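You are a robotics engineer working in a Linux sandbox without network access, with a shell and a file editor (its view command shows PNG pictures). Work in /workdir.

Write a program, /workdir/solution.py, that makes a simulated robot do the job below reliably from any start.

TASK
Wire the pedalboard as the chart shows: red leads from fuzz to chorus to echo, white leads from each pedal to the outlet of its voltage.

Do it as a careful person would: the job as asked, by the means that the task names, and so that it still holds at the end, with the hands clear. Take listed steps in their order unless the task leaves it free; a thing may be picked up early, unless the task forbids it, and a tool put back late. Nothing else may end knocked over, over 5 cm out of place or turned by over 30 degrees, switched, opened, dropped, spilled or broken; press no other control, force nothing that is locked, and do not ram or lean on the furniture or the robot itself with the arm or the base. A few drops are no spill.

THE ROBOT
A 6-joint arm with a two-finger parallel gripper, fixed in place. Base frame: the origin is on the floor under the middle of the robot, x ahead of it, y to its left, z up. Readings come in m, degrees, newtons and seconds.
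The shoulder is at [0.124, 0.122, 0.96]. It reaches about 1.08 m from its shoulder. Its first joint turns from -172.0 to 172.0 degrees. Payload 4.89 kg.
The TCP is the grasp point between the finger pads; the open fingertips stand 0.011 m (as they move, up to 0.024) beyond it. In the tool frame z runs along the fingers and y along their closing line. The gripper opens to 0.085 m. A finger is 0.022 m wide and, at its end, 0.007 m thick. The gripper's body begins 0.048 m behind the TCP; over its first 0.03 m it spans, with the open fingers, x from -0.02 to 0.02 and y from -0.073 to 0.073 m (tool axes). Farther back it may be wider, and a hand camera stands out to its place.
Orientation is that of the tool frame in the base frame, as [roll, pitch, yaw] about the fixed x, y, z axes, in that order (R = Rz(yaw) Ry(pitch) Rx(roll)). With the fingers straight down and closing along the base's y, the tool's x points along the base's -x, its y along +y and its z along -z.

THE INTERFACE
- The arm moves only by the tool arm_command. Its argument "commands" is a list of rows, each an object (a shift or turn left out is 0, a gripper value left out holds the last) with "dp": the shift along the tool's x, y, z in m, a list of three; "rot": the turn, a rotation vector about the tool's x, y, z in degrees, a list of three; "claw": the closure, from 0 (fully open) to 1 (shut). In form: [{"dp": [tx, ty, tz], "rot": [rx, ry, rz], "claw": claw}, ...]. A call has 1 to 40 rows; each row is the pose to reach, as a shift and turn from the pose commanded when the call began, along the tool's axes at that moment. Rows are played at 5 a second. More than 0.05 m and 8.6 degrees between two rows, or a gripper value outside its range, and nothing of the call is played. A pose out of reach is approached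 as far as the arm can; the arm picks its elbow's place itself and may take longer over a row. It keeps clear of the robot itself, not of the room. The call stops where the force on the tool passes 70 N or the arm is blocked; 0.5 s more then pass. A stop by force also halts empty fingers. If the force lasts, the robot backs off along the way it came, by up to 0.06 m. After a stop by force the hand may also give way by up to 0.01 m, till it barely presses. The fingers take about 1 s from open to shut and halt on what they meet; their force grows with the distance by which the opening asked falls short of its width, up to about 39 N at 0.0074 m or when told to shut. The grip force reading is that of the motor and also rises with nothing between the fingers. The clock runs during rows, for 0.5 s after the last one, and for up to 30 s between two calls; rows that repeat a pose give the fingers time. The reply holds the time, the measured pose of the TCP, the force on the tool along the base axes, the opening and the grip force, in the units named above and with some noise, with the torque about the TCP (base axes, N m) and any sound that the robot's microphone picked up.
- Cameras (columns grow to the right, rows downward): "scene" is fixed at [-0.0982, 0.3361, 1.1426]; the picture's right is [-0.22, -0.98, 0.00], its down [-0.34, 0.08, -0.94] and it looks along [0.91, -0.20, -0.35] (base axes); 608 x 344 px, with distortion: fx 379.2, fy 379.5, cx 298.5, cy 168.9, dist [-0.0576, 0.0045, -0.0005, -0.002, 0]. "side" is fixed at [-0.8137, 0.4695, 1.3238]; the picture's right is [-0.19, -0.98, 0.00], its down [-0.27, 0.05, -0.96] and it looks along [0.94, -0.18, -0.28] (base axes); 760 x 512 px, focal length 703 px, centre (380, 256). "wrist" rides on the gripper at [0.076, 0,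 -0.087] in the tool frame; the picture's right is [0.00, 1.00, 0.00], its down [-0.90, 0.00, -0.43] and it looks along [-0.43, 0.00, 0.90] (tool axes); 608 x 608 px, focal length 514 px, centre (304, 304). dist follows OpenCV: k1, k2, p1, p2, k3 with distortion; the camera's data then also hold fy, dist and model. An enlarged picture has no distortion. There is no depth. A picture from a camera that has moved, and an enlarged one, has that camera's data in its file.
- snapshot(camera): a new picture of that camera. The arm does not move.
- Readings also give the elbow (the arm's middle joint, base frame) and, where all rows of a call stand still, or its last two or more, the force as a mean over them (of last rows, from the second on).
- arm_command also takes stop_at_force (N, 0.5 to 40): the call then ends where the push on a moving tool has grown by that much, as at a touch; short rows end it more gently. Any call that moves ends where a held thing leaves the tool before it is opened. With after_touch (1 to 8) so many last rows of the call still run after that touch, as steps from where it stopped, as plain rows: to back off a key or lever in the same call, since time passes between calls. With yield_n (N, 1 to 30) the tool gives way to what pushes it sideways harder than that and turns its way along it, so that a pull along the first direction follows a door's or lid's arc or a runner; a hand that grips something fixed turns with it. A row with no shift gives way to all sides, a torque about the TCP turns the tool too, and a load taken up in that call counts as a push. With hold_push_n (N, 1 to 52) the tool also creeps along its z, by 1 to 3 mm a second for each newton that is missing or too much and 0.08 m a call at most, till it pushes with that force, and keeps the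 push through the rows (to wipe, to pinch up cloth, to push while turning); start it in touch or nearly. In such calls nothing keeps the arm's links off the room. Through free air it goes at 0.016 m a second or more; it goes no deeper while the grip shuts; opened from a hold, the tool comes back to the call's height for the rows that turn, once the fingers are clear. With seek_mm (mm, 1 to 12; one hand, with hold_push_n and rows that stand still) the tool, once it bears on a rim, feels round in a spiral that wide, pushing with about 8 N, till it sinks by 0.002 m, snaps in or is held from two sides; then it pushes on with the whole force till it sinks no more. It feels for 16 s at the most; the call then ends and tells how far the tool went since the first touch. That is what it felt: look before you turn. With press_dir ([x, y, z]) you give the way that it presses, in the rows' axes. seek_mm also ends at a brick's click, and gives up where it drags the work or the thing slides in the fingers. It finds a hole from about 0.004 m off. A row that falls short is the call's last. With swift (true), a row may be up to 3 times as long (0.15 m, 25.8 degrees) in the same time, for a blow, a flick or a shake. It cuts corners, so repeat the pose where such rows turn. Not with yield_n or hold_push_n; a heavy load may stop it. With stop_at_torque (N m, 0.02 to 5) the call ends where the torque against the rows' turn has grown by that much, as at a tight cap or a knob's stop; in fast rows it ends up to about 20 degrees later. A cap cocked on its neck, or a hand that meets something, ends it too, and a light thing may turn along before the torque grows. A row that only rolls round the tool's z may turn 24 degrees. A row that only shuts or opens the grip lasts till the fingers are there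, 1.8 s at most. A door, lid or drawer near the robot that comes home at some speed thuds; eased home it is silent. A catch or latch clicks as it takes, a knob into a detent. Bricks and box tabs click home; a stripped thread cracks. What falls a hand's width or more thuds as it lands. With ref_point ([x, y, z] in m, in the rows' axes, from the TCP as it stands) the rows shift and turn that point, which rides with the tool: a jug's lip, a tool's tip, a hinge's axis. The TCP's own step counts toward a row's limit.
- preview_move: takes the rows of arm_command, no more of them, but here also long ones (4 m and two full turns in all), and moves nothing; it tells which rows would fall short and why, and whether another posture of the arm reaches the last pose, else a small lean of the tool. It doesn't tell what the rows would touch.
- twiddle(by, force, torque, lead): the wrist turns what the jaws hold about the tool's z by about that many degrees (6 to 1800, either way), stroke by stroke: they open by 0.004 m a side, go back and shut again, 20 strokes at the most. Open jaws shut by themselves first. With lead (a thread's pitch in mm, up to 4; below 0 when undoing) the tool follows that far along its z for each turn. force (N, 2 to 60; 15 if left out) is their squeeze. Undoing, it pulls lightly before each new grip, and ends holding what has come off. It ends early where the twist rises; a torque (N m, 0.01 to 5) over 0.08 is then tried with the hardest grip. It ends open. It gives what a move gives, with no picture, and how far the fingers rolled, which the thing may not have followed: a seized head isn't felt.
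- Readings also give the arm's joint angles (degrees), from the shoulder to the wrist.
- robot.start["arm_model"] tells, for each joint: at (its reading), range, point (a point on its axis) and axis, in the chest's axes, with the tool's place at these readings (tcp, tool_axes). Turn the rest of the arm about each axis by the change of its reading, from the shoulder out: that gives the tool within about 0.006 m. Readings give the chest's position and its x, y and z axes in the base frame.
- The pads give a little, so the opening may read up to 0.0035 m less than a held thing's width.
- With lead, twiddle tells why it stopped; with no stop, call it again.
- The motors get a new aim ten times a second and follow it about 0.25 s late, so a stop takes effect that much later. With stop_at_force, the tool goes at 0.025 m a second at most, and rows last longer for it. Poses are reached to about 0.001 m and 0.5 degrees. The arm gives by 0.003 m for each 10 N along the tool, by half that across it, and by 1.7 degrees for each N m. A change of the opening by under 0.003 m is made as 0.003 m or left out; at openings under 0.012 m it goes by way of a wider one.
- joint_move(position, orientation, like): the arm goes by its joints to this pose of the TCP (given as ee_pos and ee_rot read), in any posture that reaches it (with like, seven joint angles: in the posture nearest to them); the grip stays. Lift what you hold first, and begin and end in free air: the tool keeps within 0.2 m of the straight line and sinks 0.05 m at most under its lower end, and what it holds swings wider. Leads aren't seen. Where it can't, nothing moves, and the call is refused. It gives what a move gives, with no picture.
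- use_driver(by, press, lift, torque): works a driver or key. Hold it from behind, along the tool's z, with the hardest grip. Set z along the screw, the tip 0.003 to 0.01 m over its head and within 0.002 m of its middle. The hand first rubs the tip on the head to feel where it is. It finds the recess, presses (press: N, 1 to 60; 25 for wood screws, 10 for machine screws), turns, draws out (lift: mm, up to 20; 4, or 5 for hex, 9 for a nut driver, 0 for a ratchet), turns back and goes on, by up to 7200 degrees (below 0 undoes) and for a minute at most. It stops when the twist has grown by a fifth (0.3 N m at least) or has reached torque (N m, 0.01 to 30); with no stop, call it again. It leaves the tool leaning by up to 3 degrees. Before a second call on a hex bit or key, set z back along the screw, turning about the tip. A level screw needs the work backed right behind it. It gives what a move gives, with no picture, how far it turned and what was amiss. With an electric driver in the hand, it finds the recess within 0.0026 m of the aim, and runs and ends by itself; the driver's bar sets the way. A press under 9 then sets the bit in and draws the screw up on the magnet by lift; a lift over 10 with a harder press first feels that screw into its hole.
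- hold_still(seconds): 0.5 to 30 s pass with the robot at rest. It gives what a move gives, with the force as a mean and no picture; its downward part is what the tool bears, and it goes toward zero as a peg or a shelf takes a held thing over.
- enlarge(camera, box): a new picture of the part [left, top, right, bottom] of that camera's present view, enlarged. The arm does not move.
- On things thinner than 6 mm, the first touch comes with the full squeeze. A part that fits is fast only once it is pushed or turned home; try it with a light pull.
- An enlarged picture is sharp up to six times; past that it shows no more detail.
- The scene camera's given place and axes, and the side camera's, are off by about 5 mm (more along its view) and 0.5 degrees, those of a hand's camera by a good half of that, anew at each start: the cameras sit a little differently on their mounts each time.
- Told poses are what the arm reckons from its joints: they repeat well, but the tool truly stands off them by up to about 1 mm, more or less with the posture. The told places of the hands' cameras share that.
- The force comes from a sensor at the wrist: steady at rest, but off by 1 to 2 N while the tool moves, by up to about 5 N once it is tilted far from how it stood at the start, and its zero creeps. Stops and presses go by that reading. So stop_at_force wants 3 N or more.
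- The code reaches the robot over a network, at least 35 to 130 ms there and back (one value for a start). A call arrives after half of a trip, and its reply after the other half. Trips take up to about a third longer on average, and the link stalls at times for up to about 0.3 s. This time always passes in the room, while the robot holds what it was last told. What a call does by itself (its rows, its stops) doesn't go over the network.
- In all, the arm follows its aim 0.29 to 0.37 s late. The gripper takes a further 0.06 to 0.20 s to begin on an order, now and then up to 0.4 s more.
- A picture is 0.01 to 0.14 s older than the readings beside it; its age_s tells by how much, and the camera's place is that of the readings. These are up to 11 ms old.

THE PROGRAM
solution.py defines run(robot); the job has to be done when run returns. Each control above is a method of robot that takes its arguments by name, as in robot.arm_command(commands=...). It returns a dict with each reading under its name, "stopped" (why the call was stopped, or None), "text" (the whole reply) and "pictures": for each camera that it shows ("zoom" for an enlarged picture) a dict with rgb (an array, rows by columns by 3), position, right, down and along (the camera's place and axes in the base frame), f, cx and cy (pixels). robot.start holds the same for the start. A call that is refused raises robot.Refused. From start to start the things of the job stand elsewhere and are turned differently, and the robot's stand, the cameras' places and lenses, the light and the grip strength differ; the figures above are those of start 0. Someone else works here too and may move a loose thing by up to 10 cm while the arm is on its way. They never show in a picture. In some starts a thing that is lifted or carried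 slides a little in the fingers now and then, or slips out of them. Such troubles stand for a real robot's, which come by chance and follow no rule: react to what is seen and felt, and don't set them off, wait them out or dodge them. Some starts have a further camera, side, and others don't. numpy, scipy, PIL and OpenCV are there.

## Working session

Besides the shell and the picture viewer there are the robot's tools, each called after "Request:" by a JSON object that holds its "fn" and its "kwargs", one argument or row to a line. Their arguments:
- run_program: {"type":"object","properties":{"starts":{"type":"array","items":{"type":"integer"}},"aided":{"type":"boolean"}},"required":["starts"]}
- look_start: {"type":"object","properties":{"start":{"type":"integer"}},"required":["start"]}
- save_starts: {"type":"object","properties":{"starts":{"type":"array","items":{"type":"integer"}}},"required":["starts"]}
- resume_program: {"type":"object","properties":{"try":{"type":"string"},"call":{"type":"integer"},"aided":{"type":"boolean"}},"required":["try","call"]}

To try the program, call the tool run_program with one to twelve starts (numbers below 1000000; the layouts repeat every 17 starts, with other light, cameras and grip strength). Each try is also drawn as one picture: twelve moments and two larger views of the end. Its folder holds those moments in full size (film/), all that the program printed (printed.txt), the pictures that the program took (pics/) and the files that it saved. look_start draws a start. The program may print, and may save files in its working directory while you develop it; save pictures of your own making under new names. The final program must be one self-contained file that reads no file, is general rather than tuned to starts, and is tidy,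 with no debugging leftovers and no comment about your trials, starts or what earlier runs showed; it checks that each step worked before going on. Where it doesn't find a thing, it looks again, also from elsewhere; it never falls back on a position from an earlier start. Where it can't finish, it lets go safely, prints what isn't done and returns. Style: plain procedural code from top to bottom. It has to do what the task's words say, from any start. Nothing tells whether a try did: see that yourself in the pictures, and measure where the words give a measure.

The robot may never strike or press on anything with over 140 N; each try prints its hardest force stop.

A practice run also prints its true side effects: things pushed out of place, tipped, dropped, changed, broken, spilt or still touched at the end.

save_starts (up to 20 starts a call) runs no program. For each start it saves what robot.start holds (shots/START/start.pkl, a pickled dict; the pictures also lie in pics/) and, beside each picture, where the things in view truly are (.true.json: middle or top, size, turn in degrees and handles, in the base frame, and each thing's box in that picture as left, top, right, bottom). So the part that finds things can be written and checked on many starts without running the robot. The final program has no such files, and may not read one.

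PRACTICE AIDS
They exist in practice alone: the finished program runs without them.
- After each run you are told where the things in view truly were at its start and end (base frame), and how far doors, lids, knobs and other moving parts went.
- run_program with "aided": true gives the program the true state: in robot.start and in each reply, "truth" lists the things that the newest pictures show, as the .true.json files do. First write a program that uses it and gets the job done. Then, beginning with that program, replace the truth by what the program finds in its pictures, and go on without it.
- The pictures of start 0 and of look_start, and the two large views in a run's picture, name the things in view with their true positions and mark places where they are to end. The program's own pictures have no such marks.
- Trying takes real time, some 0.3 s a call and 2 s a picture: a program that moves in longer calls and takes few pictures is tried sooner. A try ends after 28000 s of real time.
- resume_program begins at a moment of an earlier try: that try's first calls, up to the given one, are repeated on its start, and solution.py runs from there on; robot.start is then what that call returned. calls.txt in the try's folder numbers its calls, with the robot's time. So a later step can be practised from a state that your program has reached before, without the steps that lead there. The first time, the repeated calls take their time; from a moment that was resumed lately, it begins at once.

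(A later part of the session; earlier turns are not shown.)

```bash
cd /workdir && cat src/p3_board.py src/p4_leads.py
```

```text
# ---------------------------------------------------------------- the pedalboard

def fit_outlines(views, board):
    """Shift and turn the board till the three pedals' outlines cover their colours in the views."""
    pictures = [(view, pedal_colours(view.rgb)) for view in views]
    corners = np.array(list(itertools.product((-0.055, 0.055), (0.0, 0.13), (0.022, BOX_TOP))))

    def moved(change):
        return Record(yaw=board.yaw + change[2], origin=from_board(board, [change[0], change[1], 0]))

    def cover(change):
        total = 0.0
        for (view, colours), (k, box) in itertools.product(pictures, enumerate(("fuzz", "chorus", "echo"))):
            outline = project(view, from_board(moved(change), corners + [BOXES[box], 0, 0]))
            mask = np.zeros(colours.shape[:2], np.uint8)
            cv2.fillConvexPoly(mask, cv2.convexHull(np.int32(outline * 16)), 1, shift=4)
            total += colours[..., k][mask > 0].sum() - 0.15 * np.count_nonzero(mask)
        return total

    best = np.zeros(3)
    for size in (0.02, 0.01, 0.005, 0.002):
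        steps = np.vstack([np.zeros(3), np.eye(3), -np.eye(3)]) * [size, size, 200 * size]
        for _ in range(6):
            choice = int(np.argmax([cover(best + step) for step in steps]))
            best = best + steps[choice]
            if choice == 0:
                break
    return moved(best)


def roundness(patch, cell, radius):
    """For each place in the patch: how much of the disc round it is made of concentric rings."""
    reach = int(radius / cell)
    ring = (np.hypot(*np.mgrid[-reach:reach + 1, -reach:reach + 1]) * cell / 0.0005).astype(int)
    rings = [np.float32(ring == k) for k in range(int(radius / 0.0005))]
    patch = np.sqrt(patch.astype(np.float32))
    sums = [cv2.filter2D(patch, -1, kernel) for kernel in rings]
    disc = sum(rings)
    flat = sum(sums) ** 2 / disc.sum()
    explained = sum(total ** 2 / kernel.sum() for total, kernel in zip(sums, rings)) - flat
    spread = cv2.filter2D(patch ** 2, -1, disc) - flat
    return explained.sum(-1) / (spread.sum(-1) + 0.05 * disc.sum())


def peak(scores, near, reach):
    """Highest score within reach of the cell near, and its place to a fraction of a cell."""
    low = np.maximum(np.array(near) - reach, 1)
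    high = np.minimum(np.array(near) + reach + 1, np.array(scores.shape) - 1)
    part = scores[low[0]:high[0], low[1]:high[1]]
    row, column = np.unravel_index(part.argmax(), part.shape) + low
    place = []
    for index, (a, b, c) in ((row, scores[row - 1:row + 2, column]), (column, scores[row, column - 1:column + 2])):
        place.append(index + np.clip(0.5 * (a - c) / min(a - 2 * b + c, -1e-9), -0.5, 0.5))
    return float(scores[row, column]), place


def spot_jacks(job, picture, box, doubt, radius=0.0095):
    """Where the picture shows the empty jacks of this box, as (picture, jack, pixel) sightings."""
    board, view, cell = job.board, make_view(picture, job.mount), 0.00025
    rim = doubt + radius + 0.003
    xs = BOXES[box] + np.arange(-JACK_PITCH - rim, JACK_PITCH + rim, cell)
    zs = JACK_HEIGHT + np.arange(-rim, rim, cell)
    grid = plane(board.origin, board_axes(board)[:, 0], UP, xs, zs)
    scores = roundness(sample(view.rgb, project(view, grid)), cell, radius)
    offsets = {(box, k): round((k + 1) * JACK_PITCH / cell) for k in (-1, 0, 1) if (box, k) not in job.seated}
    widened = cv2.dilate(scores, np.ones((5, 5)))
    together = sum((np.roll(widened, -offset, axis=1) for offset in offsets.values()), np.zeros(scores.shape))
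    row, column = np.rint(peak(together, [int(rim / cell)] * 2, int(doubt / cell))[1]).astype(int)
    sightings = []
    for jack, offset in offsets.items():
        score, (z, x) = peak(scores, [row, column + offset], 8)
        if score > 0.35:
            sightings.append((picture, jack, project(view, from_board(board, [xs[0] + x * cell, 0, zs[0] + z * cell]))))
    return sightings


def adjust(job, sightings):
    """Fit the board's place and, till the wiring begins, the hand camera's seat. Returns the usual miss in pixels."""
    board, seat_doubt = job.board, np.repeat([0.003, 0.004], 3) * (0.01 if job.wires else 1)
    seat_guess = job.mount * bool(job.wires)

    def moved(x):
        return Record(origin=board.origin + x[:3], yaw=board.yaw + np.degrees(x[3]))

    def misses(x):
        views = {id(picture): make_view(picture, x[4:]) for picture, _, _ in sightings}
        gaps = [project(views[id(picture)], from_board(moved(x), jack_place(jack))) - pixel
                for picture, jack, pixel in sightings]
        return np.r_[np.ravel(gaps), (x[4:] - seat_guess) / seat_doubt,
                     (moved(x).origin[2] - BENCH_HEIGHT) / 0.0007, x[3] / 0.05]

    fit = least_squares(misses, np.r_[np.zeros(4), job.mount], x_scale=0.001)
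    fit = least_squares(misses, fit.x, loss="soft_l1", x_scale=0.001)
    job.board, job.mount = moved(fit.x), fit.x[4:]
    return float(np.median(np.abs(fit.fun[:2 * len(sightings)])))


def label(job, picture, jack):
    """The lettering over a jack, as a small grey picture."""
    view = make_view(picture, job.mount)
    grid = plane(from_board(job.board, jack_place(jack)), board_axes(job.board)[:, 0], UP,
                 np.arange(-0.016, 0.016, 0.0003), np.arange(0.009, 0.023, 0.0003))
    return sample(view.rgb, project(view, grid)).min(-1).astype(np.float32)


def survey_faces(job):
    """Look at each box's face from close by and refine the board. Returns the labels that were read."""
    shots, sightings = [], []
    tours = [("chorus", 0, 28, 0.29), ("echo", 22, 30, 0.20), ("chorus", -30, 15, 0.18), ("chorus", 0, 32, 0.19),
             ("supply", 30, 15, 0.18), ("supply", 0, 32, 0.19), ("fuzz", -22, 30, 0.20)]
    for box, turn, pitch, distance in tours:
        target = from_board(job.board, jack_place((box, 0)))
        poses = [camera_pose(target, distance, job.board.yaw + turn * share, pitch - less)
                 for less in (0, 10, -10) for share in (1, 0, -1)]
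        pose = next((pose for pose in poses if reachable(job, *pose)), None)
        if pose is not None:
            travel(job, pose, opening=0.085, height=0.12)
            shots.append((look(job).picture, box))
            sightings += spot_jacks(job, *shots[-1], 0.014 if sightings or job.wires else 0.03)
            if len(sightings) >= 2:
                adjust(job, sightings)
    for doubt in (0.014, 0.004):
        sightings = [sighting for shot in shots for sighting in spot_jacks(job, *shot, doubt)]
        if len({jack[0] for _, jack, _ in sightings}) < 2 or adjust(job, sightings) > 1.5:
            raise Trouble("the jacks are not where the pedals seem to be")
    job.tops = None
    return {(box, k): label(job, picture, (box, k)) for picture, box in shots for k in (-1, 0, 1)}


def find_board(job, closely):
    """Find the pedalboard with the fixed camera or by sweeping the hand camera, and measure it closely if asked."""
    for bearing in (None, 15, -25, 55, -65):
        views = [make_view(job.robot.snapshot(camera="scene")["pictures"]["scene"])]
        if bearing is not None:
            travel(job, (0.5 * heading(bearing) + UP * (BENCH_HEIGHT + 0.5), (bearing, 0, 0)), opening=0.085)
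            views.append(look(job))
        board = find_board_roughly(views)
        for _ in range(3):
            if board is None:
                break
            travel(job, overhead_pose(job, board, 0.0), opening=0.085)
            view = look(job)
            before, board = board, find_board_roughly([view])
            if board is not None and np.linalg.norm(board.origin - before.origin) < 0.08:
                board.origin[2] = job.board.origin[2] if job.wires else BENCH_HEIGHT
                job.board = fit_outlines([view], board)
                try:
                    return survey_faces(job) if closely else None
                except Trouble as trouble:
                    print(trouble)
                    break
    raise Trouble("the pedalboard was not found")


def follow_board(job, views):
    """Where the board stands, by the pattern of its boxes' tops as first seen; None if that is not found near by."""
    board, cell, corner = job.board, 0.0008, np.array([-0.285, 0.003])
    grid = plane(board.origin + BOX_TOP * UP, *board_axes(board).T[:2],
                 np.arange(corner[0], -corner[0], cell), np.arange(corner[1], 0.05, cell))
    greys = [np.log(np.float32(view.rgb).mean(-1) + 20) for view in views]
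    tops = sum(sample(grey - cv2.GaussianBlur(grey, (0, 0), 10), project(view, grid)) for view, grey in zip(views, greys))
    job.tops = tops if job.tops is None else job.tops
    warp = np.eye(2, 3, dtype=np.float32)
    try:
        for blur in (6, 2.5, 0.8):
            match, warp = cv2.findTransformECC(*[cv2.GaussianBlur(image, (0, 0), blur) for image in (job.tops, tops)],
                                               warp, cv2.MOTION_EUCLIDEAN, (3, 40, 1e-5), None, 1)
    except cv2.error:
        return None
    shift = corner + cell * (warp @ np.r_[-corner / cell, 1])
    turn = np.degrees(np.arctan2(warp[1, 0], warp[0, 0]))
    return Record(origin=from_board(board, np.r_[shift, 0]), yaw=board.yaw + turn) if match > 0.6 else None


def plan_wiring(labels):
    """The wires to lay, each a colour and two jacks, from the labels: OUT to the next IN, like voltage to like."""
    if len(labels) < len(JACKS):
        raise Trouble("not all labels could be read")
    pedals = ("fuzz", "chorus", "echo")

    def width(jack):
        ink = labels[jack][4:-4].max(0)
        return np.ptp(np.nonzero(ink > (ink.min() + ink.max()) / 2)[0])

    def likeness(pedal, k):
        return cv2.matchTemplate(labels["supply", k], labels[pedal, 0][3:-3, 4:-4], cv2.TM_CCOEFF_NORMED).max()

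    out = {pedal: max((-1, 1), key=lambda k: width((pedal, k))) for pedal in pedals}
    outlets = max(itertools.permutations((-1, 0, 1)), key=lambda order: sum(map(likeness, pedals, order)))
    outlet = dict(zip(pedals, outlets))
    return ([Record(colour="red", jacks=[(a, out[a]), (b, -out[b])]) for a, b in zip(pedals, pedals[1:])]
            + [Record(colour="white", jacks=[(pedal, 0), ("supply", outlet[pedal])]) for pedal in pedals[::-1]])


# ---------------------------------------------------------------- the leads

def bench_map(board, views, centre, size, cell):
    """Views taken from one spot, redrawn as one view straight down, with masks of the red and white leads."""
    axes = board_axes(board) * [1, -1, -1]
    position = np.mean([view.position for view in views], axis=0)
    corner = np.r_[centre[:2], board.origin[2] + 0.005] - axes[:, :2] @ size / 2
    grid = plane(corner, axes[:, 0], axes[:, 1], np.arange(0, size[0], cell), np.arange(0, size[1], cell))
    local = (corner - position) @ axes
    top = Record(position=position, axes=axes, f=local[2] / cell, centre=-local[:2] / cell, k1=0.0, cell=cell)
    blocked = np.zeros(grid.shape[:2], np.uint8)
    corners = from_board(board, list(itertools.product((-0.292, 0.292), (-0.002, 0.15), (0.0, 0.022)))
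                         + list(itertools.product((-0.27, 0.27), (-0.002, 0.13), (BOX_TOP + 0.002,))))
    cv2.fillConvexPoly(blocked, cv2.convexHull(np.int32(project(top, corners))), 1)
    top.rgb, inside = np.zeros(grid.shape, np.uint8), np.zeros(grid.shape[:2], np.float32)
    ratio = np.ones(grid.shape[:2], np.float32)
    for view in views:
        pixels = project(view, grid)
        rgb = sample(view.rgb, pixels)
        margin = np.minimum(pixels, np.array(view.rgb.shape[1::-1]) - 1 - pixels).min(-1).astype(np.float32)
        pale = cv2.GaussianBlur(rgb.min(-1), (0, 0), 0.6)
        usable = (margin > 0) & (blocked == 0) & (redness(rgb) < 0.2)
        ground = np.where(usable, pale, np.median(pale[usable]) if usable.any() else 1).astype(np.uint8)
        ground = cv2.medianBlur(ground, int(0.02 / cell) * 2 + 1)
        better = margin > inside
        top.rgb[better], inside[better] = rgb[better], margin[better]
        ratio[better] = (pale / np.maximum(ground, 40.0))[better]
    top.seen = (inside > 1) & (blocked == 0)
    rise = ratio - 1
    crest = cv2.dilate(rise, square(0.002, cell))
    edges = cv2.dilate(cv2.morphologyEx(cv2.GaussianBlur(rise, (0, 0), 0.0005 / cell), cv2.MORPH_GRADIENT,
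                                        square(0.0007, cell)), square(0.006, cell))
    white = np.clip((rise - 0.07) / (np.clip(crest, 0.28, 0.9) - 0.07), 0, 1) * np.clip(edges / 0.06 - 1, 0, 1)
    top.masks = {"red": np.float32(redness(top.rgb)), "white": np.float32(white)}
    top.clutter = np.float32((np.maximum(*top.masks.values()) > 0.5) & top.seen)
    return top


def square(reach, cell):
    return np.ones((round(reach / cell) * 2 + 1,) * 2, np.uint8)


def redness(rgb):
    red, green, blue = cv2.split(cv2.GaussianBlur(rgb, (0, 0), 0.6).astype(np.float32))
    return np.clip(((red - green - np.maximum(green - blue, 0)) / (red + 15) - 0.12) / 0.45, 0, 1)


def plug_pattern(colour):
    """Points in a plug's own plane, and weights that add up to 1 where a mask shows just that plug."""
    lead = LEADS[colour]
    x, y = np.mgrid[-0.036:0.03:0.001, -0.0105:0.0106:0.00075].reshape(2, -1)
    y_off, front = np.abs(y), x - lead.half
    parts = [((np.abs(x) < lead.half) & (y_off < lead.radius), 0.8),
             ((x < -lead.half) & (x > -lead.back - 0.008) & (y_off < lead.cable), 0.2),
             ((np.abs(x) < lead.half) & (y_off > lead.radius) & (y_off < lead.radius + 0.003), -0.3),
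             ((x < -lead.half - 0.002) & (x > -lead.back) & (y_off > 0.005) & (y_off < 0.008), -0.12),
             ((front > 0) & (front < 0.007) & (y_off < lead.radius) & (y_off > 0.003 * (colour == "white")), -0.3),
             ((front > 0.012) & (front < 0.017) & (y_off < 0.003), -0.12)]
    weights = sum(part * share / max(part.sum(), 1) for part, share in parts)
    return np.c_[x, y][weights != 0], weights[weights != 0]


def fit_plug(top, colour, place, yaw, reach):
    """The plug that fits the mask best near this place and heading."""
    points, weights = plug_pattern(colour)
    lead, sight = LEADS[colour], place - top.position
    bulge = np.sqrt(np.maximum(lead.radius ** 2 - points[:, 1] ** 2, 0)) * abs(sight @ heading(yaw) / sight[2])
    points[:, 0] += bulge * np.clip(points[:, 0] / lead.half, -1, 1)
    best = np.array([place[0], place[1], yaw])
    for size in (reach, reach / 2, reach / 4, reach / 8, reach / 16):
        tries = best + np.array(list(itertools.product((0, -1, 1), repeat=3))) * [size, size, 3000 * size]
        ahead = np.array([heading(angle) for angle in tries[:, 2]])[:, None]
        spots = (np.c_[tries[:, :2], np.full(len(tries), place[2])][:, None]
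                 + points[:, :1] * ahead + points[:, 1:] * np.cross(UP, ahead))
        scores = np.minimum(1.4 * sample(top.masks[colour], project(top, spots)), 1) @ weights
        best = tries[scores.argmax()]
    return Record(colour=colour, place=np.r_[best[:2], place[2]], yaw=wrap(best[2]), score=float(scores.max()), jack=None)


def find_plugs(top, board, colour, ghosts=()):
    """The likely loose plugs of one colour, best first. ghosts are places where what looks like one isn't."""
    coarse = 0.0014
    mask = cv2.resize(np.minimum(1.4 * top.masks[colour], 1) * top.seen, None, fx=top.cell / coarse,
                      fy=top.cell / coarse, interpolation=cv2.INTER_AREA)
    points, weights = plug_pattern(colour)
    yaws, scores = np.arange(0, 360, 10), []
    for yaw in yaws:
        spots = (points[:, :1] * heading(yaw) + points[:, 1:] * heading(yaw + 90)) @ top.axes[:, :2]
        kernel = np.zeros((57, 57), np.float32)
        np.add.at(kernel, tuple(np.rint(spots[:, ::-1] / coarse + 28).astype(int).T), weights)
        scores.append(cv2.filter2D(mask, -1, kernel, borderType=cv2.BORDER_CONSTANT))
    best, which, plugs = np.max(scores, axis=0), np.argmax(scores, axis=0), []
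    for ghost in ghosts:
        cv2.circle(best, np.int32(project(top, ghost) * top.cell / coarse).tolist(), 8, 0, -1)
    for _ in range(2 * LEADS[colour].count + 6):
        row, column = np.unravel_index(best.argmax(), best.shape)
        if best[row, column] < 0.42:
            break
        cv2.circle(best, (int(column), int(row)), 6, 0, -1)
        place = unproject(top, (np.array([column, row]) + 0.5) * coarse / top.cell - 0.5,
                          board.origin[2] + LEADS[colour].radius)
        plugs.append(fit_plug(top, colour, place, yaws[which[row, column]], 0.002))
    kept = []
    for plug in sorted(plugs, key=lambda plug: -plug.score):
        gaps = [plug.place - other.place for other in kept]
        if plug.score > 0.5 and all(abs(gap @ heading(other.yaw)) > 1.6 * LEADS[colour].half
                                    or abs(gap @ heading(other.yaw + 90)) > 0.009 for gap, other in zip(gaps, kept)):
            kept.append(plug)
    return kept


def unproject(view, pixel, height):
    sight = view.axes @ np.r_[(pixel - view.centre) / view.f, 1]
    return view.position + sight * (height - view.position[2]) / sight[2]


def seated_plug(board, colour, jack):
    return Record(colour=colour, place=from_board(board, jack_place(jack) - [0, LEADS[colour].half, 0]),
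                  yaw=board.yaw, score=1.0, jack=jack)


def cable_root(plug):
    return plug.place - LEADS[plug.colour].back * heading(plug.yaw)


def trace(top, board, plug, ends, length):
    """Follow the cable out of a plug. Returns {index of an end: (cost, path)}, under None how far it shows."""
    lead, stride = LEADS[plug.colour], 0.004
    other = top.masks["white" if plug.colour == "red" else "red"]
    own = cv2.GaussianBlur(top.masks[plug.colour], (0, 0), 0.0007 / top.cell)
    likely = np.where(top.seen, np.maximum(own, 0.6 * cv2.dilate(other, np.ones((3, 3)))), 0.35).astype(np.float32)
    turns = np.array([-24, -16, -10, -6, -3, 0, 3, 6, 10, 16, 24.0])
    floor, root = board.origin[2] + lead.cable, cable_root(plug)
    places = root + np.array([-0.001, 0, 0.001])[:, None] * heading(plug.yaw + 90)
    yaws, costs = np.full(3, plug.yaw + 180), np.zeros(3)
    history, best_costs, arrivals = [(places, None)], [0.0], {}
    for count in range(1, int(length / stride) + 10):
        fall = min(count * stride / (DROOP if plug.jack else 0.03), 1)
        height = root[2] + (floor - root[2]) * fall ** 2 * (3 - 2 * fall)
        parents = np.repeat(np.arange(len(yaws)), len(turns))
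        yaws = (yaws[:, None] + turns).ravel()
        drop = np.clip(height - places[0, 2], -0.9 * stride, 0.9 * stride)
        run = np.sqrt(stride ** 2 - drop ** 2)
        ahead = np.c_[run * np.cos(np.radians(yaws)), run * np.sin(np.radians(yaws)), np.full(len(yaws), drop)]
        places = places[parents] + ahead
        shown = sample(likely, project(top, np.stack([places, places - ahead / 2], axis=1)))
        costs = (costs[:, None] + (turns / 9) ** 2).ravel() + 4 * ((1 - shown) ** 2).sum(1)
        order = np.argsort(costs)
        order = order[costs[order] < costs[order[0]] + 45]
        keys = (np.floor(places[order, :2] / 0.0009) @ [1e7, 1e3]) + np.floor(yaws[order] % 360 / 3)
        order = order[np.sort(np.unique(keys, return_index=True)[1])][:700]
        places, yaws, costs = places[order], yaws[order], costs[order]
        history.append((places, parents[order]))
        best_costs.append(costs[0])
        for index, end in enumerate(ends):
            if end is plug or count * stride < 0.6 * length:
                continue
            gap = (cable_root(end) - places)[:, :2]
            along, aside = gap @ heading(end.yaw)[:2], gap @ heading(end.yaw + 90)[:2]
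            surplus = (count * stride + along - length) / (0.008 if plug.jack else 0.003)
            total = (costs + (aside / 0.001) ** 2 + (wrap(yaws - end.yaw) / 12) ** 2 + 8 * np.log1p(surplus ** 2 / 4)
                     + (best_costs[-1] / count + 0.3) * max(length / stride - count, 0)
                     + 1e4 * ((along < 0) | (along > stride)))
            if total.min() < arrivals.get(index, (500,))[0]:
                arrivals[index] = (total.min(), count, total.argmin())
    lost = np.nonzero(np.array(best_costs[6:]) - best_costs[:-6] > 22)[0]
    arrivals[None] = (0.0, lost[0] + 2 if len(lost) else int(length / stride), 0)
    paths = {}
    for index, (cost, count, state) in arrivals.items():
        path = []
        for places, parents in history[count::-1]:
            path.append(places[state])
            state = None if parents is None else parents[state]
        paths[index] = (cost, np.array(path[::-1]))
    return paths


def pair_plugs(top, board, colour, seated, loose, wanted):
    """Sort the plugs of one colour into leads: records of two plugs, the path between them and a margin of trust.

    seated are plugs whose other end is still loose; where their cable can't be followed, they take a plug that is
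    left over. An end that is not found is None."""
    lost, length = 170.0, LEADS[colour].length
    plugs = seated + loose[:2 * wanted - len(seated) + 3]
    traces = [trace(top, board, plug, plugs, length) for plug in plugs]
    links = {}
    for a, b in itertools.permutations(range(len(plugs)), 2):
        ways = [(*traces[a][b], True)] if b in traces[a] else []
        if plugs[a].jack and plugs[b].score > 0.7 and np.linalg.norm(cable_root(plugs[a]) - cable_root(plugs[b])) < length:
            ways.append((lost - 35, traces[b][None][1][::-1], False))
        if ways and not plugs[b].jack:
            cost, path, whole = min(ways, key=lambda way: way[0])
            cost += 80 * (2 - plugs[a].score - plugs[b].score)
            if (b, a) not in links or cost < links[b, a].cost:
                links.pop((b, a), None)
                links[a, b] = Record(plugs=[plugs[a], plugs[b]], cost=cost, path=path, whole=whole)
    for a, plug in enumerate(plugs):
        links[a, None] = Record(plugs=[plug, None], cost=lost + 80 * (1 - plug.score), path=traces[a][None][1], whole=False)
    choices = []
    for count in range(wanted + 1):
        for choice in itertools.combinations(links, count):
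            used = [index for link in choice for index in link if index is not None]
            if len(set(used)) == len(used) and set(range(len(seated))) <= set(used):
                choices.append((sum(links[link].cost for link in choice) + (wanted - count) * (lost + 40), choice))
    least, best = min(choices, key=lambda choice: choice[0])
    for link in best:
        links[link].margin = min((cost for cost, choice in choices if link not in choice), default=np.inf) - least
    return [links[link] for link in best]
```

```bash
cd /workdir && cat src/p5_look.py src/p6_hand.py
```

```text
# ---------------------------------------------------------------- looking

def zoom(job, left, top, size):
    """An enlarged square of the hand camera's view, given in shares of the picture's width."""
    width = job.robot.start["pictures"]["wrist"]["rgb"].shape[1]
    return look(job, [round(share * width) for share in (left, top, left + size, top + size)])


def survey(job):
    """Map the bench before the board from above, and follow the board if it has moved."""
    for attempt in range(3):
        board, views = job.board, []
        pose = overhead_pose(job, board, 0.16)
        for angle, left in ((SWING, 0.375), (-SWING, 0.0)):
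            travel(job, swung(pose, heading(board.yaw), angle), opening=0.085)
            views.append(zoom(job, left, 0.02, 0.625))
        seen = follow_board(job, views)
        if seen is not None:
            if np.linalg.norm(seen.origin - board.origin) > 0.0012 or abs(seen.yaw - board.yaw) > 0.3:
                job.board = seen
            return bench_map(job.board, views, from_board(job.board, [0, -0.11, 0]), np.array([1.0, 0.44]), 0.0007)
        print("the pedalboard has been moved")
        find_board(job, closely=attempt > 0)
    raise Trouble("the pedalboard does not stay in its place")


def close_look(job, place, yaw):
    """Map a hand's breadth round this place from close above."""
    bearing = np.degrees(np.arctan2(place[1], place[0]))
    for facing, pitch in itertools.product((yaw, bearing), (-8, 2, 12, 22, 32)):
        pose = camera_pose(place, 0.24, facing, pitch, 12)
        if reachable(job, *pose):
            travel(job, pose, opening=0.04)
            view = zoom(job, 0.25, 0.07, 0.5)
            centre = unproject(view, project(view, place), job.board.origin[2])
            return bench_map(job.board, [view], centre, np.array([0.16, 0.16]), 0.00035)
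    raise Trouble("no close view is within reach")


def seat_gap(top, board, colour, jack):
    """How far the plug in this jack stands out from home, or None where no plug shows in it."""
    home, inward = seated_plug(board, colour, jack), heading(board.yaw)
    fits = [fit_plug(top, colour, home.place - out * inward, board.yaw, 0.002)
            for out in np.arange(0, LEADS[colour].pin + 0.003, 0.005)]
    best = max(fits, key=lambda plug: plug.score)
    aside, along, _ = to_board(board, best.place) - to_board(board, home.place)
    return -along if best.score > 0.55 and abs(aside) < 0.005 else None


def far_jack(wire, jack):
    return wire.jacks[1 - wire.jacks.index(jack)]


def turning(path):
    """By how many degrees a cable turns left along its path."""
    steps = np.diff(path, axis=0)
    yaws = np.degrees(np.unwrap(np.arctan2(steps[:, 1], steps[:, 0])))
    return yaws[-1] - yaws[0]


def loose_ends(job, top, wire):
    """The ways to go on with this wire: which loose plug might go into which of its jacks.

    Each has the cable's path from that plug on, and a heading counted in the turns that leave the cable uncurled."""
    board, colour = job.board, wire.colour
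    open_wires = [other for other in job.wires if other.colour == colour and not set(other.jacks) <= set(job.seated)]
    dangling = [seated_plug(board, colour, jack) for other in open_wires for jack in other.jacks if jack in job.seated]
    anchor = next((jack for jack in wire.jacks if jack in job.seated), None)
    ghosts = [from_board(board, jack_place(jack) - [0, out, 0])
              for jack in job.seated if job.seated[jack] == colour for out in (0.005, 0.015, 0.025, 0.035)]
    loose, ends = find_plugs(top, board, colour, ghosts + job.ghosts), []
    for lead in pair_plugs(top, board, colour, dangling, loose, len(open_wires)):
        if lead.plugs[0].jack != anchor:
            continue
        for plug, other, path in ((*lead.plugs, lead.path), (*lead.plugs[::-1], lead.path[::-1])):
            found = plug is not None
            if not found:
                ahead = path[0] - path[min(5, len(path) - 1)]
                yaw = np.degrees(np.arctan2(ahead[1], ahead[0]))
                plug = Record(colour=colour, place=path[0] + 0.05 * heading(yaw), yaw=yaw, jack=None)
            for jack in wire.jacks:
                if jack == anchor or plug.jack:
                    continue
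                bend = 180 * np.sign(jack_place(far_jack(wire, jack))[0] - jack_place(jack)[0])
                spare = turning(path) - bend if lead.whole and job.stalls < 3 else 0.0
                natural = spare if anchor else spare / 2
                turn = natural + wrap(board.yaw - plug.yaw - natural)
                ends.append(Record(colour=colour, place=plug.place, yaw=board.yaw - turn, jack=jack, other=other,
                                   found=found, path=path, margin=lead.margin,
                                   winding=abs(turn) + abs(turn - spare)))
    return ends


# ---------------------------------------------------------------- grips

def solids(job):
    """Points along the edges of what the hand must keep off: frame, boxes, knobs, chart and seated plugs."""
    points = []
    for half, front, back, height in ((0.292, 0, 0.15, 0.022), (0.27, 0, 0.13, BOX_TOP), (0.255, 0.03, 0.11, 0.084),
                                      (0.33, 0.15, 0.2, 0.03), (0.33, 0.15, 0.2, 0.12), (0.33, 0.15, 0.2, 0.2)):
        points += [(x, front, height) for x in np.arange(-half, half, 0.005)]
        points += [(x, y, height) for x in (-half, half) for y in np.arange(front, back, 0.005)]
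    for jack, colour in job.seated.items():
        points += [jack_place(jack) + [x, -y, 0.004] for x in (-0.005, 0.005)
                   for y in np.arange(0, LEADS[colour].half + LEADS[colour].back + 0.01, 0.005)]
    return from_board(job.board, points)


def hand_fits(job, place, angles, opening):
    """Whether the hand keeps clear at this pose, and the arm reaches both it and the air above it."""
    x, y, z = ((job.solids - place) @ tool_axes(angles)).T
    up = FINGER_TIP - z
    wide = opening / 2 + np.interp(up, [0, 0.02, 0.037, 0.05, 0.09], [0.01, 0.017, 0.019, 0.035, 0.059])
    deep = np.interp(up, [0.037, 0.045, 0.09, 0.1], [0.014, 0.023, 0.023, 0.045])
    fingers = (up > -0.004) & (np.abs(y) < wide) & (np.abs(x) < deep)
    camera = (up > 0.082) & (np.abs(y) < 0.05) & (x > 0) & (x < 0.11)
    return not np.any(fingers | camera) and reachable(job, place, angles) and reachable(job, place + 0.12 * UP, angles)


def tip_depth(angles, opening=0.0):
    """How far the lowest corner of the fingers lies under the TCP."""
    return np.abs(tool_axes(angles)[2]) @ [FINGER_HALF, opening / 2 + FINGER_THICKNESS, FINGER_TIP]


def grip_pose(job, spot, angles, opening=0.0):
    """The pose in which the fingers stand on the bench with their middle line through this spot."""
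    along = tool_axes(angles)[:, 2]
    level = job.board.origin[2] + tip_depth(angles, opening)
    return spot + along * (level - spot[2]) / along[2], np.array(angles, float)


def jaws_free(top, spot, yaw, radius, opening):
    """Whether nothing lies where the open fingers come down on both sides of this spot."""
    side = np.arange(radius + 0.0008 + 2 * top.cell, opening / 2 + FINGER_THICKNESS + 0.002, 0.0005)
    grid = plane(spot, heading(yaw), heading(yaw + 90), np.arange(-0.0125, 0.0126, 0.0005), np.r_[-side, side])
    return sample(top.clutter, project(top, grid)).sum() * 0.0005 ** 2 < 4e-6


def spoilt(job, place):
    return any(np.linalg.norm((place - other)[:2]) < 0.012 for other in job.spoilt)


def plug_grip(job, top, end):
    """A grip on the plug's body with which it can be set into its jack, or None. Without a map it ignores cables."""
    lead = LEADS[end.colour]
    if not end.found or spoilt(job, end.place):
        return None
    jack = seated_plug(job.board, end.colour, end.jack)
    for pitch in (3, 11, 19, 27):
        at_jack, angles = grip_pose(job, jack.place * [1, 1, 0] + end.place * UP, (jack.yaw, pitch, 0))
        if not reachable(job, at_jack + (JACK_HEIGHT + 0.01) * UP + 0.01 * heading(jack.yaw), angles):
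            continue
        for play, along in itertools.product((0.011, 0.006), np.arange(lead.half - 0.016, 0.003 - lead.half, -0.003)):
            spot, opening = end.place + along * heading(end.yaw), 2 * lead.radius + play
            pose = grip_pose(job, spot, (end.yaw, pitch, 0))
            if (top is None or jaws_free(top, spot, end.yaw, lead.radius, opening)) and hand_fits(job, *pose, opening):
                return Record(pose=pose, opening=opening, width=2 * lead.radius, spot=spot, bare=True)
    return None


def spare_grip(job, top, end):
    """Any grip that will move this end, on the plug or on the cable near it, leaning off the board if need be."""
    lead, path = LEADS[end.colour], end.path
    spots = [(0, end.place, heading(end.yaw), lead.radius, True), (40, end.place, heading(end.yaw), lead.radius, False)]
    spots = spots * end.found + [(index + 70 * (not bare), path[index], path[index - 3] - path[index + 3], lead.cable, bare)
                                 for index in range(4, len(path) - 3) for bare in (True, False)]
    leans = itertools.product((0, 12, 24), (0, 10, -10, 18, -18, 25, -25), (0.014, 0.007))
    choices = sorted(itertools.product(spots, leans), key=lambda pair: pair[0][0] + np.abs(pair[1]) @ [0.3, 0.6, -900])
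    for (_, spot, ahead, radius, bare), (pitch, roll, play) in choices:
        opening = max(2 * radius + play, 0.013)
        bearing = np.degrees(np.arctan2(spot[1], spot[0]))
        yaw = bearing + wrap(2 * (np.degrees(np.arctan2(ahead[1], ahead[0])) - bearing)) / 2
        if (opening / 2 + FINGER_THICKNESS) * np.sin(np.radians(abs(roll))) > radius + 0.0006:
            continue
        if spot[2] > job.board.origin[2] + 0.008 or spoilt(job, spot):
            continue
        pose = grip_pose(job, spot, (yaw, pitch, roll), opening)
        if (not bare or jaws_free(top, spot, yaw, radius, opening)) and hand_fits(job, *pose, opening):
            return Record(pose=pose, opening=opening, width=2 * radius, spot=spot, bare=bare)
    return None


def take(job, grip):
    """Feel for the bench with the open fingers and close them. Returns the bench's height as felt."""
    place, angles = grip.pose
    travel(job, (place + 0.075 * UP, angles), opening=grip.opening)
    job.spoilt.append(grip.spot)
    if move(job, (place + 0.008 * UP, angles), settle=1, stop_at_force=6):
        raise Trouble("the fingers met something over the bench")
    touched = move(job, (place - 0.005 * UP, angles), step=0.002, stop_at_force=4)
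    level = job.place[2]
    if not touched or (grip.bare and level > place[2] + 0.0024):
        raise Trouble("the fingers did not come down on the bare bench")
    move(job, (np.r_[place[:2], level + 0.0008], angles))
    note(job, job.robot.arm_command(commands=[{"claw": 1.0}] * 3))
    job.held = grip.width
    check_hold(job)
    job.spoilt.pop()
    return level - tip_depth(angles, grip.opening)


def check_hold(job):
    if not job.held - 0.0025 < job.reply["grip_width"] < job.held + 0.0012 or job.reply["grip_width"] < 0.001:
        raise Trouble("the fingers do not hold what they should")


def release(job):
    """Open the fingers a little and draw them up."""
    note(job, job.robot.arm_command(commands=[{"claw": 1 - (job.reply["grip_width"] + 0.011) / 0.085}] * 2))
    job.held = None
    move(job, (job.place + 0.05 * UP, job.angles), stop_at_force=8)


def lay_down(job):
    """Lower what the fingers hold till they meet the bench, and let go of it."""
    floor = job.board.origin[2] + tip_depth(job.angles, job.held)
    if job.place[2] > floor + 0.002:
        move(job, (np.r_[job.place[:2], floor + 0.001], job.angles), step=0.005, stop_at_force=5)
    release(job)


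def arch(job, end, first, last, margin):
    """Poses from first to last that rise over the other cables, off the board and within the lead's own length."""
    board, poses = job.board, []
    span = np.linalg.norm(last[0] - first[0])
    rise = np.clip(0.8 * span, CARRY_HEIGHT, ARCH_HEIGHT) - CARRY_HEIGHT
    for share in np.arange(0, 1, 1 / 6):
        place, angles = (a + share * (b - a) for a, b in zip(first, last))
        bow, y = np.sqrt(np.sin(np.pi * share)), to_board(board, place)[1]
        low = place - max(y + margin, bow * (y + 0.16) * min(span / 0.2, 1), 0) * heading(board.yaw)
        high = low + bow * rise * UP
        if end.other is not None and end.other.jack and share:
            tether = high - cable_root(end.other)
            high -= tether * [1, 1, 0] * max(1 - 0.8 * LEADS[end.colour].length / np.linalg.norm(tether), 0)
        poses.append((high if reachable(job, high, angles) else low, angles))
    return poses + [last]


def carry(job, end, place, angles, margin):
    """Draw what was just gripped back and up from under other cables, and bring it over place."""
    level = job.board.origin[2] + CARRY_HEIGHT + tip_depth(angles)
    start = job.place
    for back in (0.05, 0.025, 0.0):
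        lifted = np.r_[(start - back * heading(end.yaw))[:2], level]
        if all(hand_fits(job, start + share * (lifted - start), job.angles, job.held + 0.008) for share in (0.3, 0.6, 1)):
            break
    first = lifted, job.angles
    ways = [first] + arch(job, end, first, (np.r_[place[:2], level], angles), margin)
    if move(job, *ways, step=0.02, stop_at_force=min(8 + 3 * job.snags, 17)):
        job.snags += 1
        passed = np.argmin([np.linalg.norm(way[0] - job.place) for way in ways])
        if passed:
            move(job, *ways[passed - 1::-1], step=0.02, stop_at_force=8)
        raise Trouble("the lead was held back or lost on the way")
    check_hold(job)


# ---------------------------------------------------------------- moving a plug into the open

def open_spots(job, top, end):
    """Places and turns for this plug on a free part of the bench, best first."""
    lead, board = LEADS[end.colour], job.board
    others = np.uint8(top.clutter)
    outline = np.vstack([end.place + (lead.half + lead.pin) * heading(end.yaw), cable_root(end)])
    for line, width in ((outline, 2 * lead.radius), (end.path, 2 * lead.cable)):
        cv2.polylines(others, [np.int32(project(top, line))], False, 0, int((width + 0.004) / top.cell))
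    room = cv2.distanceTransform(1 - others, cv2.DIST_L2, 3) * top.cell
    xs, ys, turns = np.mgrid[-0.32:0.33:0.015, -0.175:-0.07:0.0125, -75:76:15].reshape(3, -1)
    places = from_board(board, np.c_[xs, ys, np.full(len(xs), lead.radius)])
    aheads = np.array([heading(end.yaw + turn) for turn in turns])
    axis = places[:, None] + np.linspace(-lead.back, lead.half + lead.pin, 7)[:, None] * aheads[:, None]
    clear = (sample(room, project(top, axis)) + [0.008, 0.004, 0, 0, 0, 0.004, 0.008]).min(1)
    costs = (np.linalg.norm(places - end.place, axis=1) + 0.0006 * np.abs(turns) - 10 * np.minimum(clear, 0.025)
             + 0.003 * np.maximum(np.abs(end.yaw + turns - board.yaw) - 100, 0)
             + 3 * np.maximum(np.hypot(places[:, 0], places[:, 1]) - 0.88, 0))
    for place, reach in [(place, 0.03) for place in job.spoilt] + [(end.place, min(0.03 + 0.02 * job.stalls, 0.11))]:
        costs += 0.3 * (np.linalg.norm((places - place)[:, :2], axis=1) < reach)
    if end.other is not None and end.other.jack:
        costs += 10 * np.maximum(np.linalg.norm(axis[:, 0] - cable_root(end.other), axis=1) - 0.85 * lead.length, 0)
    return [(places[index], turns[index]) for index in np.argsort(costs)[:600]]


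def open_pose(job, top, end, pose):
    """Where the hand, gripping this end in this pose, should lay it down: if may be, where it can then be plugged in."""
    for choosy, (place, turn) in itertools.product((True, False), open_spots(job, top, end)):
        shift = Rotation.from_euler("z", turn, degrees=True).apply(pose[0] - end.place)
        target = np.r_[(place + shift)[:2], pose[0][2]], pose[1] * [1, 1, 0] + [turn, 0, 0]
        x, y, _ = to_board(job.board, target[0])
        laid = Record(colour=end.colour, place=place, yaw=end.yaw + turn, jack=end.jack, found=True)
        if abs(x) < 0.35 and -0.2 < y < -0.06 and hand_fits(job, *target, 0.024):
            if not choosy or plug_grip(job, None, laid):
                return target
    return None


def shift_lead(job, top, end):
    """Take the lead as best may be and lay this end in the open."""
    grip = spare_grip(job, top, end)
    target = grip and open_pose(job, top, end, grip.pose)
    if not target:
        job.spoilt.append(grip.spot if grip else end.place)
        raise Trouble("the lead can't be moved from where it lies")
    take(job, grip)
    carry(job, end, *target, 0.06)
    lay_down(job)


# ---------------------------------------------------------------- plugging in

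def advance(job, way, **options):
    return move(job, (job.place + way * heading(job.board.yaw), job.angles), **options)


def push_home(job, lead, home, rest):
    """Push the held plug along its jack till it snaps in and bears, then ease off. rest is the force in free air."""
    inward = heading(job.board.yaw)
    push = (rest - job.reply["force"]) @ inward
    way = (home - job.place) @ inward + 0.0035 - push / STIFFNESS
    for _ in range(8):
        stopped = advance(job, way, step=0.001, settle=2, stop_at_force=max(20 - push, 8))
        push, way = (rest - job.reply["force"]) @ inward, 0.001
        if stopped or push > (lead.firm if job.snap else 21):
            break
    advance(job, -0.8 * push / STIFFNESS)


def enter(job, lead, home, angles):
    """Bring the plug's tip into its jack, feeling round if it meets the rim. Returns whether it is in."""
    inward = heading(job.board.yaw)
    move(job, (home - lead.catch * inward, angles), step=0.002, settle=1, stop_at_force=9)
    if (home - job.place) @ inward > lead.pin - 0.002:
        note(job, job.robot.arm_command(commands=[{}] * 10, hold_push_n=10, seek_mm=4,
                                        press_dir=(job.axes.T @ inward).tolist()))
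    check_hold(job)
    return job.snap or (home - job.place) @ inward < lead.pin - 0.002


def plug_in(job, top, end, grip):
    """Pick the plug up, bring it before its jack and push it home."""
    lead, board, inward = LEADS[end.colour], job.board, heading(job.board.yaw)
    bench = take(job, grip)
    offset = job.axes.T @ (np.r_[end.place[:2], bench + lead.radius] - job.place) * [1, 0, 1]
    angles = np.array([board.yaw, grip.pose[1][1], 0])
    home = seated_plug(board, end.colour, end.jack).place - tool_axes(angles) @ offset
    before = home - (lead.pin + 0.012) * inward
    carry(job, end, before - 0.006 * inward, angles, lead.pin + lead.half + 0.02)
    for rise in (0.0, 0.005, -0.004):
        if move(job, (before + rise * UP, angles), step=0.01, settle=2, stop_at_force=8):
            break
        rest, job.snap = np.array(job.reply["force"]), False
        if enter(job, lead, home + rise * UP, angles):
            push_home(job, lead, home, rest)
            job.seated[end.jack] = end.colour
            job.unsnapped[end.jack] = 0 if job.snap else 2
            return release(job)
        advance(job, (before - job.place) @ inward, step=0.005, stop_at_force=25)
    job.misses += 1
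    place, angles = open_pose(job, top, end, grip.pose) or grip.pose
    move(job, (job.place - 0.01 * inward + 0.02 * UP, job.angles), (place + CARRY_HEIGHT * UP, angles),
         step=0.02, stop_at_force=8)
    raise Trouble("the plug did not go into its jack")


def press_again(job, jack, gap):
    """Grip a plug that isn't surely home and push it in; if it does not snap, draw it out a little and push anew."""
    lead, board, inward = LEADS[job.seated[jack]], job.board, heading(job.board.yaw)
    spot = from_board(board, jack_place(jack) - [0, max(gap, 0) + 0.018, JACK_HEIGHT - lead.radius])
    poses = [grip_pose(job, spot, (board.yaw, pitch, 0)) for pitch in (3, 11, 19, 27)]
    poses = [(place + (JACK_HEIGHT - lead.radius) * UP, angles) for place, angles in poses]
    place, angles = next((pose for pose in poses if reachable(job, pose[0] + 0.03 * inward, pose[1])), poses[-1])
    travel(job, (place + 0.04 * UP, angles), opening=2 * lead.radius + 0.011)
    job.unsnapped[jack] -= 1
    if move(job, (place, angles), step=0.004, settle=2, stop_at_force=5):
        raise Trouble("the fingers met something beside the plug")
    rest, home, job.snap = np.array(job.reply["force"]), job.place + gap * inward, False
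    note(job, job.robot.arm_command(commands=[{"claw": 1.0}] * 3))
    if job.reply["grip_width"] > lead.radius:
        push_home(job, lead, home, rest)
        if not job.snap:
            advance(job, -lead.catch - 0.002, step=0.001, settle=2, stop_at_force=20)
            push_home(job, lead, home, rest)
        if job.snap:
            job.unsnapped[jack] = 0
    else:
        del job.seated[jack]
    release(job)
```

```bash
cd /workdir && cat src/p7_run.py tmp/dev.py tmp/m.py tmp/t11.py; ls runs; nproc
```

```text
# ---------------------------------------------------------------- the job

def check_seats(job, top, closely):
    """See that the plugs set so far are in and home, and mend one that isn't. Returns whether all were."""
    for jack, colour in sorted(job.seated.items(), key=lambda item: jack_place(item[0])[0]):
        gap = seat_gap(top, job.board, colour, jack)
        if closely or gap is None or gap > 0.004 or job.unsnapped[jack] > 0:
            view = close_look(job, seated_plug(job.board, colour, jack).place, job.board.yaw)
            gap = seat_gap(view, job.board, colour, jack)
            if gap is None:
                print(f"the plug has left jack {jack}")
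                del job.seated[jack]
            elif gap > 0.0025 or job.unsnapped[jack] > 0:
                press_again(job, jack, gap)
            else:
                continue
            return False
    return True


def effort(job, top, end):
    """How little this plug suits as the next one: far from its jack, wound up, hemmed in or doubtful."""
    board = job.board
    way = np.linalg.norm(end.place - from_board(board, jack_place(end.jack)))
    outward = -to_board(board, end.path)[:, 1].mean()
    return (way + 6 * outward + 0.001 * end.winding + 0.2 * (plug_grip(job, top, end) is None)
            + 0.3 * spoilt(job, end.place) + 0.1 * (end.margin < 15) + 1.0 * (end.other is None) + 2.0 * (not end.found))


def next_plug(job, top, wire):
    """Set one more plug of this wire into its jack, or else move it to where that can be done."""
    ends, job.solids = loose_ends(job, top, wire), solids(job)
    if not ends:
        raise Trouble(f"no loose {wire.colour} lead is to be seen")
    end = min(ends, key=lambda end: effort(job, top, end))
    if end.found:
        job.ghosts.append(end.place)
        view = close_look(job, end.place, end.yaw)
        plug = next((plug for plug in find_plugs(view, job.board, end.colour)
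                     if np.linalg.norm(plug.place - end.place) < 0.01 and abs(wrap(plug.yaw - end.yaw)) < 25), None)
        if plug is None:
            raise Trouble("the plug is not where it seemed to be")
        job.ghosts.pop()
        end.place, end.yaw = plug.place, end.yaw + wrap(plug.yaw - end.yaw)
        doubtful = end.other is not None and end.other.jack and end.margin < 12 and job.stalls < 4
        grip = plug_grip(job, view, end)
        if grip and not doubtful:
            return plug_in(job, top, end, grip)
    shift_lead(job, top, end)


def wire_board(job):
    """Go on plug by plug, from a fresh look each time, till every lead is seen to be home."""
    for _ in range(80):
        count = len(job.seated)
        try:
            if job.misses > 1:
                job.misses = 0
                find_board(job, closely=True)
            top = survey(job)
            wire = next((wire for wire in job.wires if not set(wire.jacks) <= set(job.seated)), None)
            if check_seats(job, top, closely=wire is None):
                if wire is None:
                    return True
                next_plug(job, top, wire)
        except Trouble as trouble:
            print(trouble)
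            if job.held:
                lay_down(job)
        job.stalls += 1
        if len(job.seated) > count:
            job.stalls = job.snags = job.misses = 0
        if job.stalls % 6 == 0:
            job.spoilt.clear()
        if job.stalls > 20:
            break
    return False


def run(robot):
    job = new_job(robot)
    try:
        job.wires = plan_wiring(find_board(job, closely=True))
        done = wire_board(job)
        travel(job, overhead_pose(job, job.board, 0.16), opening=0.085)
    except (Trouble, robot.Refused) as trouble:
        print(trouble)
        done = False
        if job.held:
            lay_down(job)
    if done:
        print("The pedalboard is wired.")
    else:
        left = [wire.jacks for wire in job.wires if not set(wire.jacks) <= set(job.seated)]
        print("Not done:", left or "the wiring as a whole has not been confirmed")


# ---- development logging
import pickle as _pk, time as _time
np.set_printoptions(suppress=True)
_log = []
def _p(*a): open('moves.txt', 'a').write(' '.join(map(str, a)) + '\n')
_print = print
def print(*a): _print(*a); _p(*a)
def _tb(job, p): return np.round(to_board(job.board, p) * 1000).astype(int).tolist()
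def _wrap(name, before=None, after=None):
    real = globals()[name]
    def spy(*a, **k):
        if before: before(*a, **k)
        r = real(*a, **k)
        if after: after(r, *a, **k)
        return r
    globals()[name] = spy
_n = [0]
def _save(name, top, ends=(), job=None):
    im = top.rgb.copy()
    for e in ends:
        cv2.polylines(im, [np.int32(project(top, e.path))], False, (0, 0, 255), 1)
        cv2.arrowedLine(im, tuple(np.int32(project(top, e.place))), tuple(np.int32(project(top, e.place + 0.04 * heading(e.yaw)))), (0, 255, 0), 1)
    cv2.imwrite(f'{_n[0]:02d}{name}.jpg', im[:, :, ::-1])
def _bm(r, board, views, centre, size, cell):
    r.args = ((board.origin, board.yaw), [dict(v.picture) for v in views], centre, size, cell)
_wrap('bench_map', after=_bm)
def _sv(r, job):
    _n[0] += 1
    _p(f'--- round {_n[0]} t={job.reply["time_s"]}')
    _save('s', r)
    _pk.dump(dict(args=r.args, mount=job.mount, seated=dict(job.seated), wires=[(w.colour, w.jacks) for w in job.wires], model=job.model, spoilt=list(job.spoilt), unsnapped=dict(job.unsnapped), tops=job.tops, stalls=job.stalls, ghosts=list(job.ghosts), board=(job.board.origin, job.board.yaw), truth=job.reply.get('truth')), open(f'{_n[0]:02d}s.pkl', 'wb'))
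_wrap('survey', after=_sv)
def _cl(r, job, place, yaw):
    _n.append(0); _save(f'c{len(_n)}', r); _pk.dump(dict(args=r.args, mount=job.mount), open(f'{_n[0]:02d}c{len(_n)}.pkl', 'wb'))
_wrap('close_look', after=_cl)
def _le(r, job, top, wire):
    _save('s', top, r)
    _p('  ends', wire.jacks, [(_tb(job, e.place)[:2], round(e.yaw - job.board.yaw), e.found, round(min(e.margin, 999))) for e in r if e.jack == r[0].jack])
_wrap('loose_ends', after=_le)
_gaps = []
def _sg(r, top, board, colour, jack): _gaps.append(None if r is None else round(r * 1000, 1))
_wrap('seat_gap', after=_sg)
def _cs(r, job, top, closely): (print if closely or not r else _p)('  gaps', [g if g is None else float(g) for g in _gaps]); _gaps.clear()
_wrap('check_seats', after=_cs)
def _fb(r, job, views):
    if r is None: return
    d, t = (to_board(job.board, r.origin)[:2] * 1000).round(1), round(r.yaw - job.board.yaw, 2)
    (print if np.linalg.norm(d) > 1.2 or abs(t) > 0.3 else _p)('  board', d, t)
_wrap('adjust', after=lambda r, job, s: _p('  adjust', len(s), round(r, 2), (job.mount * 1000).round(1), job.board.origin.round(4)))
_wrap('follow_board', after=_fb)
_wrap('push_home', after=lambda r, job, lead, home, rest: (_p if job.snap and _f[0] < 19 else print)('    at', round(1000 * (job.place - home) @ heading(job.board.yaw), 1), (to_board(job.board, job.place) - to_board(job.board, home))[[0, 2]].round(4) * 1000, 'SNAP' if job.snap else 'NO SNAP', 'Fmax', _f[0]))
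_f = [0]
_wrap('enter', before=lambda *a: _f.__setitem__(0, 0))
_wrap('plug_in', before=lambda job, top, end, grip: print(_n[0], 'PLUG', *_tb(job, end.place)[:2], round(end.yaw - job.board.yaw), '>', *end.jack, 'm', round(min(end.margin, 999))))
_wrap('shift_lead', before=lambda job, top, end: print(_n[0], 'SHIFT', end.colour, *_tb(job, end.place)[:2], round(end.yaw - job.board.yaw)))
_wrap('open_pose', after=lambda r, job, top, end, pose: r and _p('   from', _tb(job, pose[0]), pose[1].round(), 'to', _tb(job, r[0]), r[1].round()))
_wrap('take', after=lambda r, job, grip: _p('   bench', round(1000 * (r - job.board.origin[2]), 1), 'width', job.reply['grip_width'], job.reply['grip_force']))
_wrap('press_again', before=lambda job, jack, gap: print(_n[0], 'PRESS', jack, gap))
def _nt(r, job, reply):
    heard = [l for l in reply.get('text', '').split('\n') if l.startswith('heard') or 'since the first' in l]
    st = reply.get('stopped')
    _log.append(f"{reply['time_s']} {(to_board(job.board, job.place) * 1000).round(1) if job.board else ''} {job.angles.round(1)} F{(np.array(reply['force']) @ board_axes(job.board)).round(1) if job.board else ''} w{reply['grip_width']} {heard} {(st or '')[:70]}")
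    open('moves.txt', 'a').write(_log[-1] + '\n')
    _f[0] = max(_f[0], round(float(np.linalg.norm(reply['force']))))
    if [h for h in heard if h != 'heard: snap'] or (st and job.held): print('    ', reply['time_s'], *_tb(job, job.place), 'w', reply['grip_width'], [h[-28:] for h in heard], (st or '')[8:50])
_wrap('note', after=_nt)
def _ca(r, job, *a):
    _n.append(0); cv2.imwrite(f'{_n[0]:02d}h{len(_n)}.jpg', look(job).rgb[:, :, ::-1])
_wrap('carry', after=_ca)
import sys,cv2,numpy as np,glob
run=sys.argv[1]; ims=[]
for n in sys.argv[2:]:
    f=sorted(glob.glob(f'runs/{run}/{n}*.jpg'))[0]; im=cv2.imread(f)
    if im.shape[1]>1000: im=im[110:580,130:1330]; im=cv2.resize(im,(800,313),interpolation=cv2.INTER_AREA)
    else:
        im=cv2.resize(im,(313,313),interpolation=cv2.INTER_AREA)
    cv2.putText(im,f.split('/')[-1][:-4],(5,20),0,0.7,(0,255,255),2); ims.append(im)
rows=[[]]
for im in ims:
    if sum(i.shape[1] for i in rows[-1])+im.shape[1]>1600: rows.append([])
    rows[-1].append(im)
cv2.imwrite('tmp/a.png',np.vstack([np.hstack(r+[np.zeros((313,1600-sum(i.shape[1] for i in r),3),np.uint8)]) for r in rows]))
import sys,pickle,glob,time
exec(''.join(open(f).read() for f in sorted(glob.glob('src/p*.py'))))
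np.set_printoptions(suppress=True,linewidth=200)
def state(f):
    d=pickle.load(open(f,'rb')); a=d['args']; b=Record(origin=a[0][0],yaw=a[0][1])
    top=bench_map(b,[make_view(p,d['mount']) for p in a[1]],*a[2:])
    job=Record(board=b,mount=d['mount'],seated=d['seated'],wires=[Record(colour=c,jacks=j) for c,j in d['wires']],model=d['model'],spoilt=d['spoilt'],stalls=d.get('stalls',0),ghosts=d.get('ghosts',[]))
    job.solids=solids(job)
    return job,top
if __name__=='__main__':
  for f in sys.argv[1:]:
    job,top=state(f)
    wire=next((w for w in job.wires if not set(w.jacks)<=set(job.seated)),None)
    if wire is None: continue
    print(f,[(np.round(to_board(job.board,p.place)[:2]*1000).tolist(),round(p.score,2)) for p in find_plugs(top,job.board,wire.colour)])
    for e in loose_ends(job,top,wire): print('   ',np.round(to_board(job.board,e.place)[:2]*1000),round(e.yaw-job.board.yaw),e.found,round(min(e.margin,999)),e.jack,round(effort(job,top,e),2),plug_grip(job,top,e) is not None)
002_start4
003_start2
004_start2
005_start2
006_start0
006_start1
006_start9
007_start5
007_start6
008_start0
008_start1
008_start10
008_start12
008_start13
008_start15
008_start3
008_start4
008_start7
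008_start9
009_start0
009_start12
010_start0
010_start12
011_start17
011_start18
011_start20
011_start29
012_start19
012_start21
012_start22
012_start23
012_start24
012_start37
2
```

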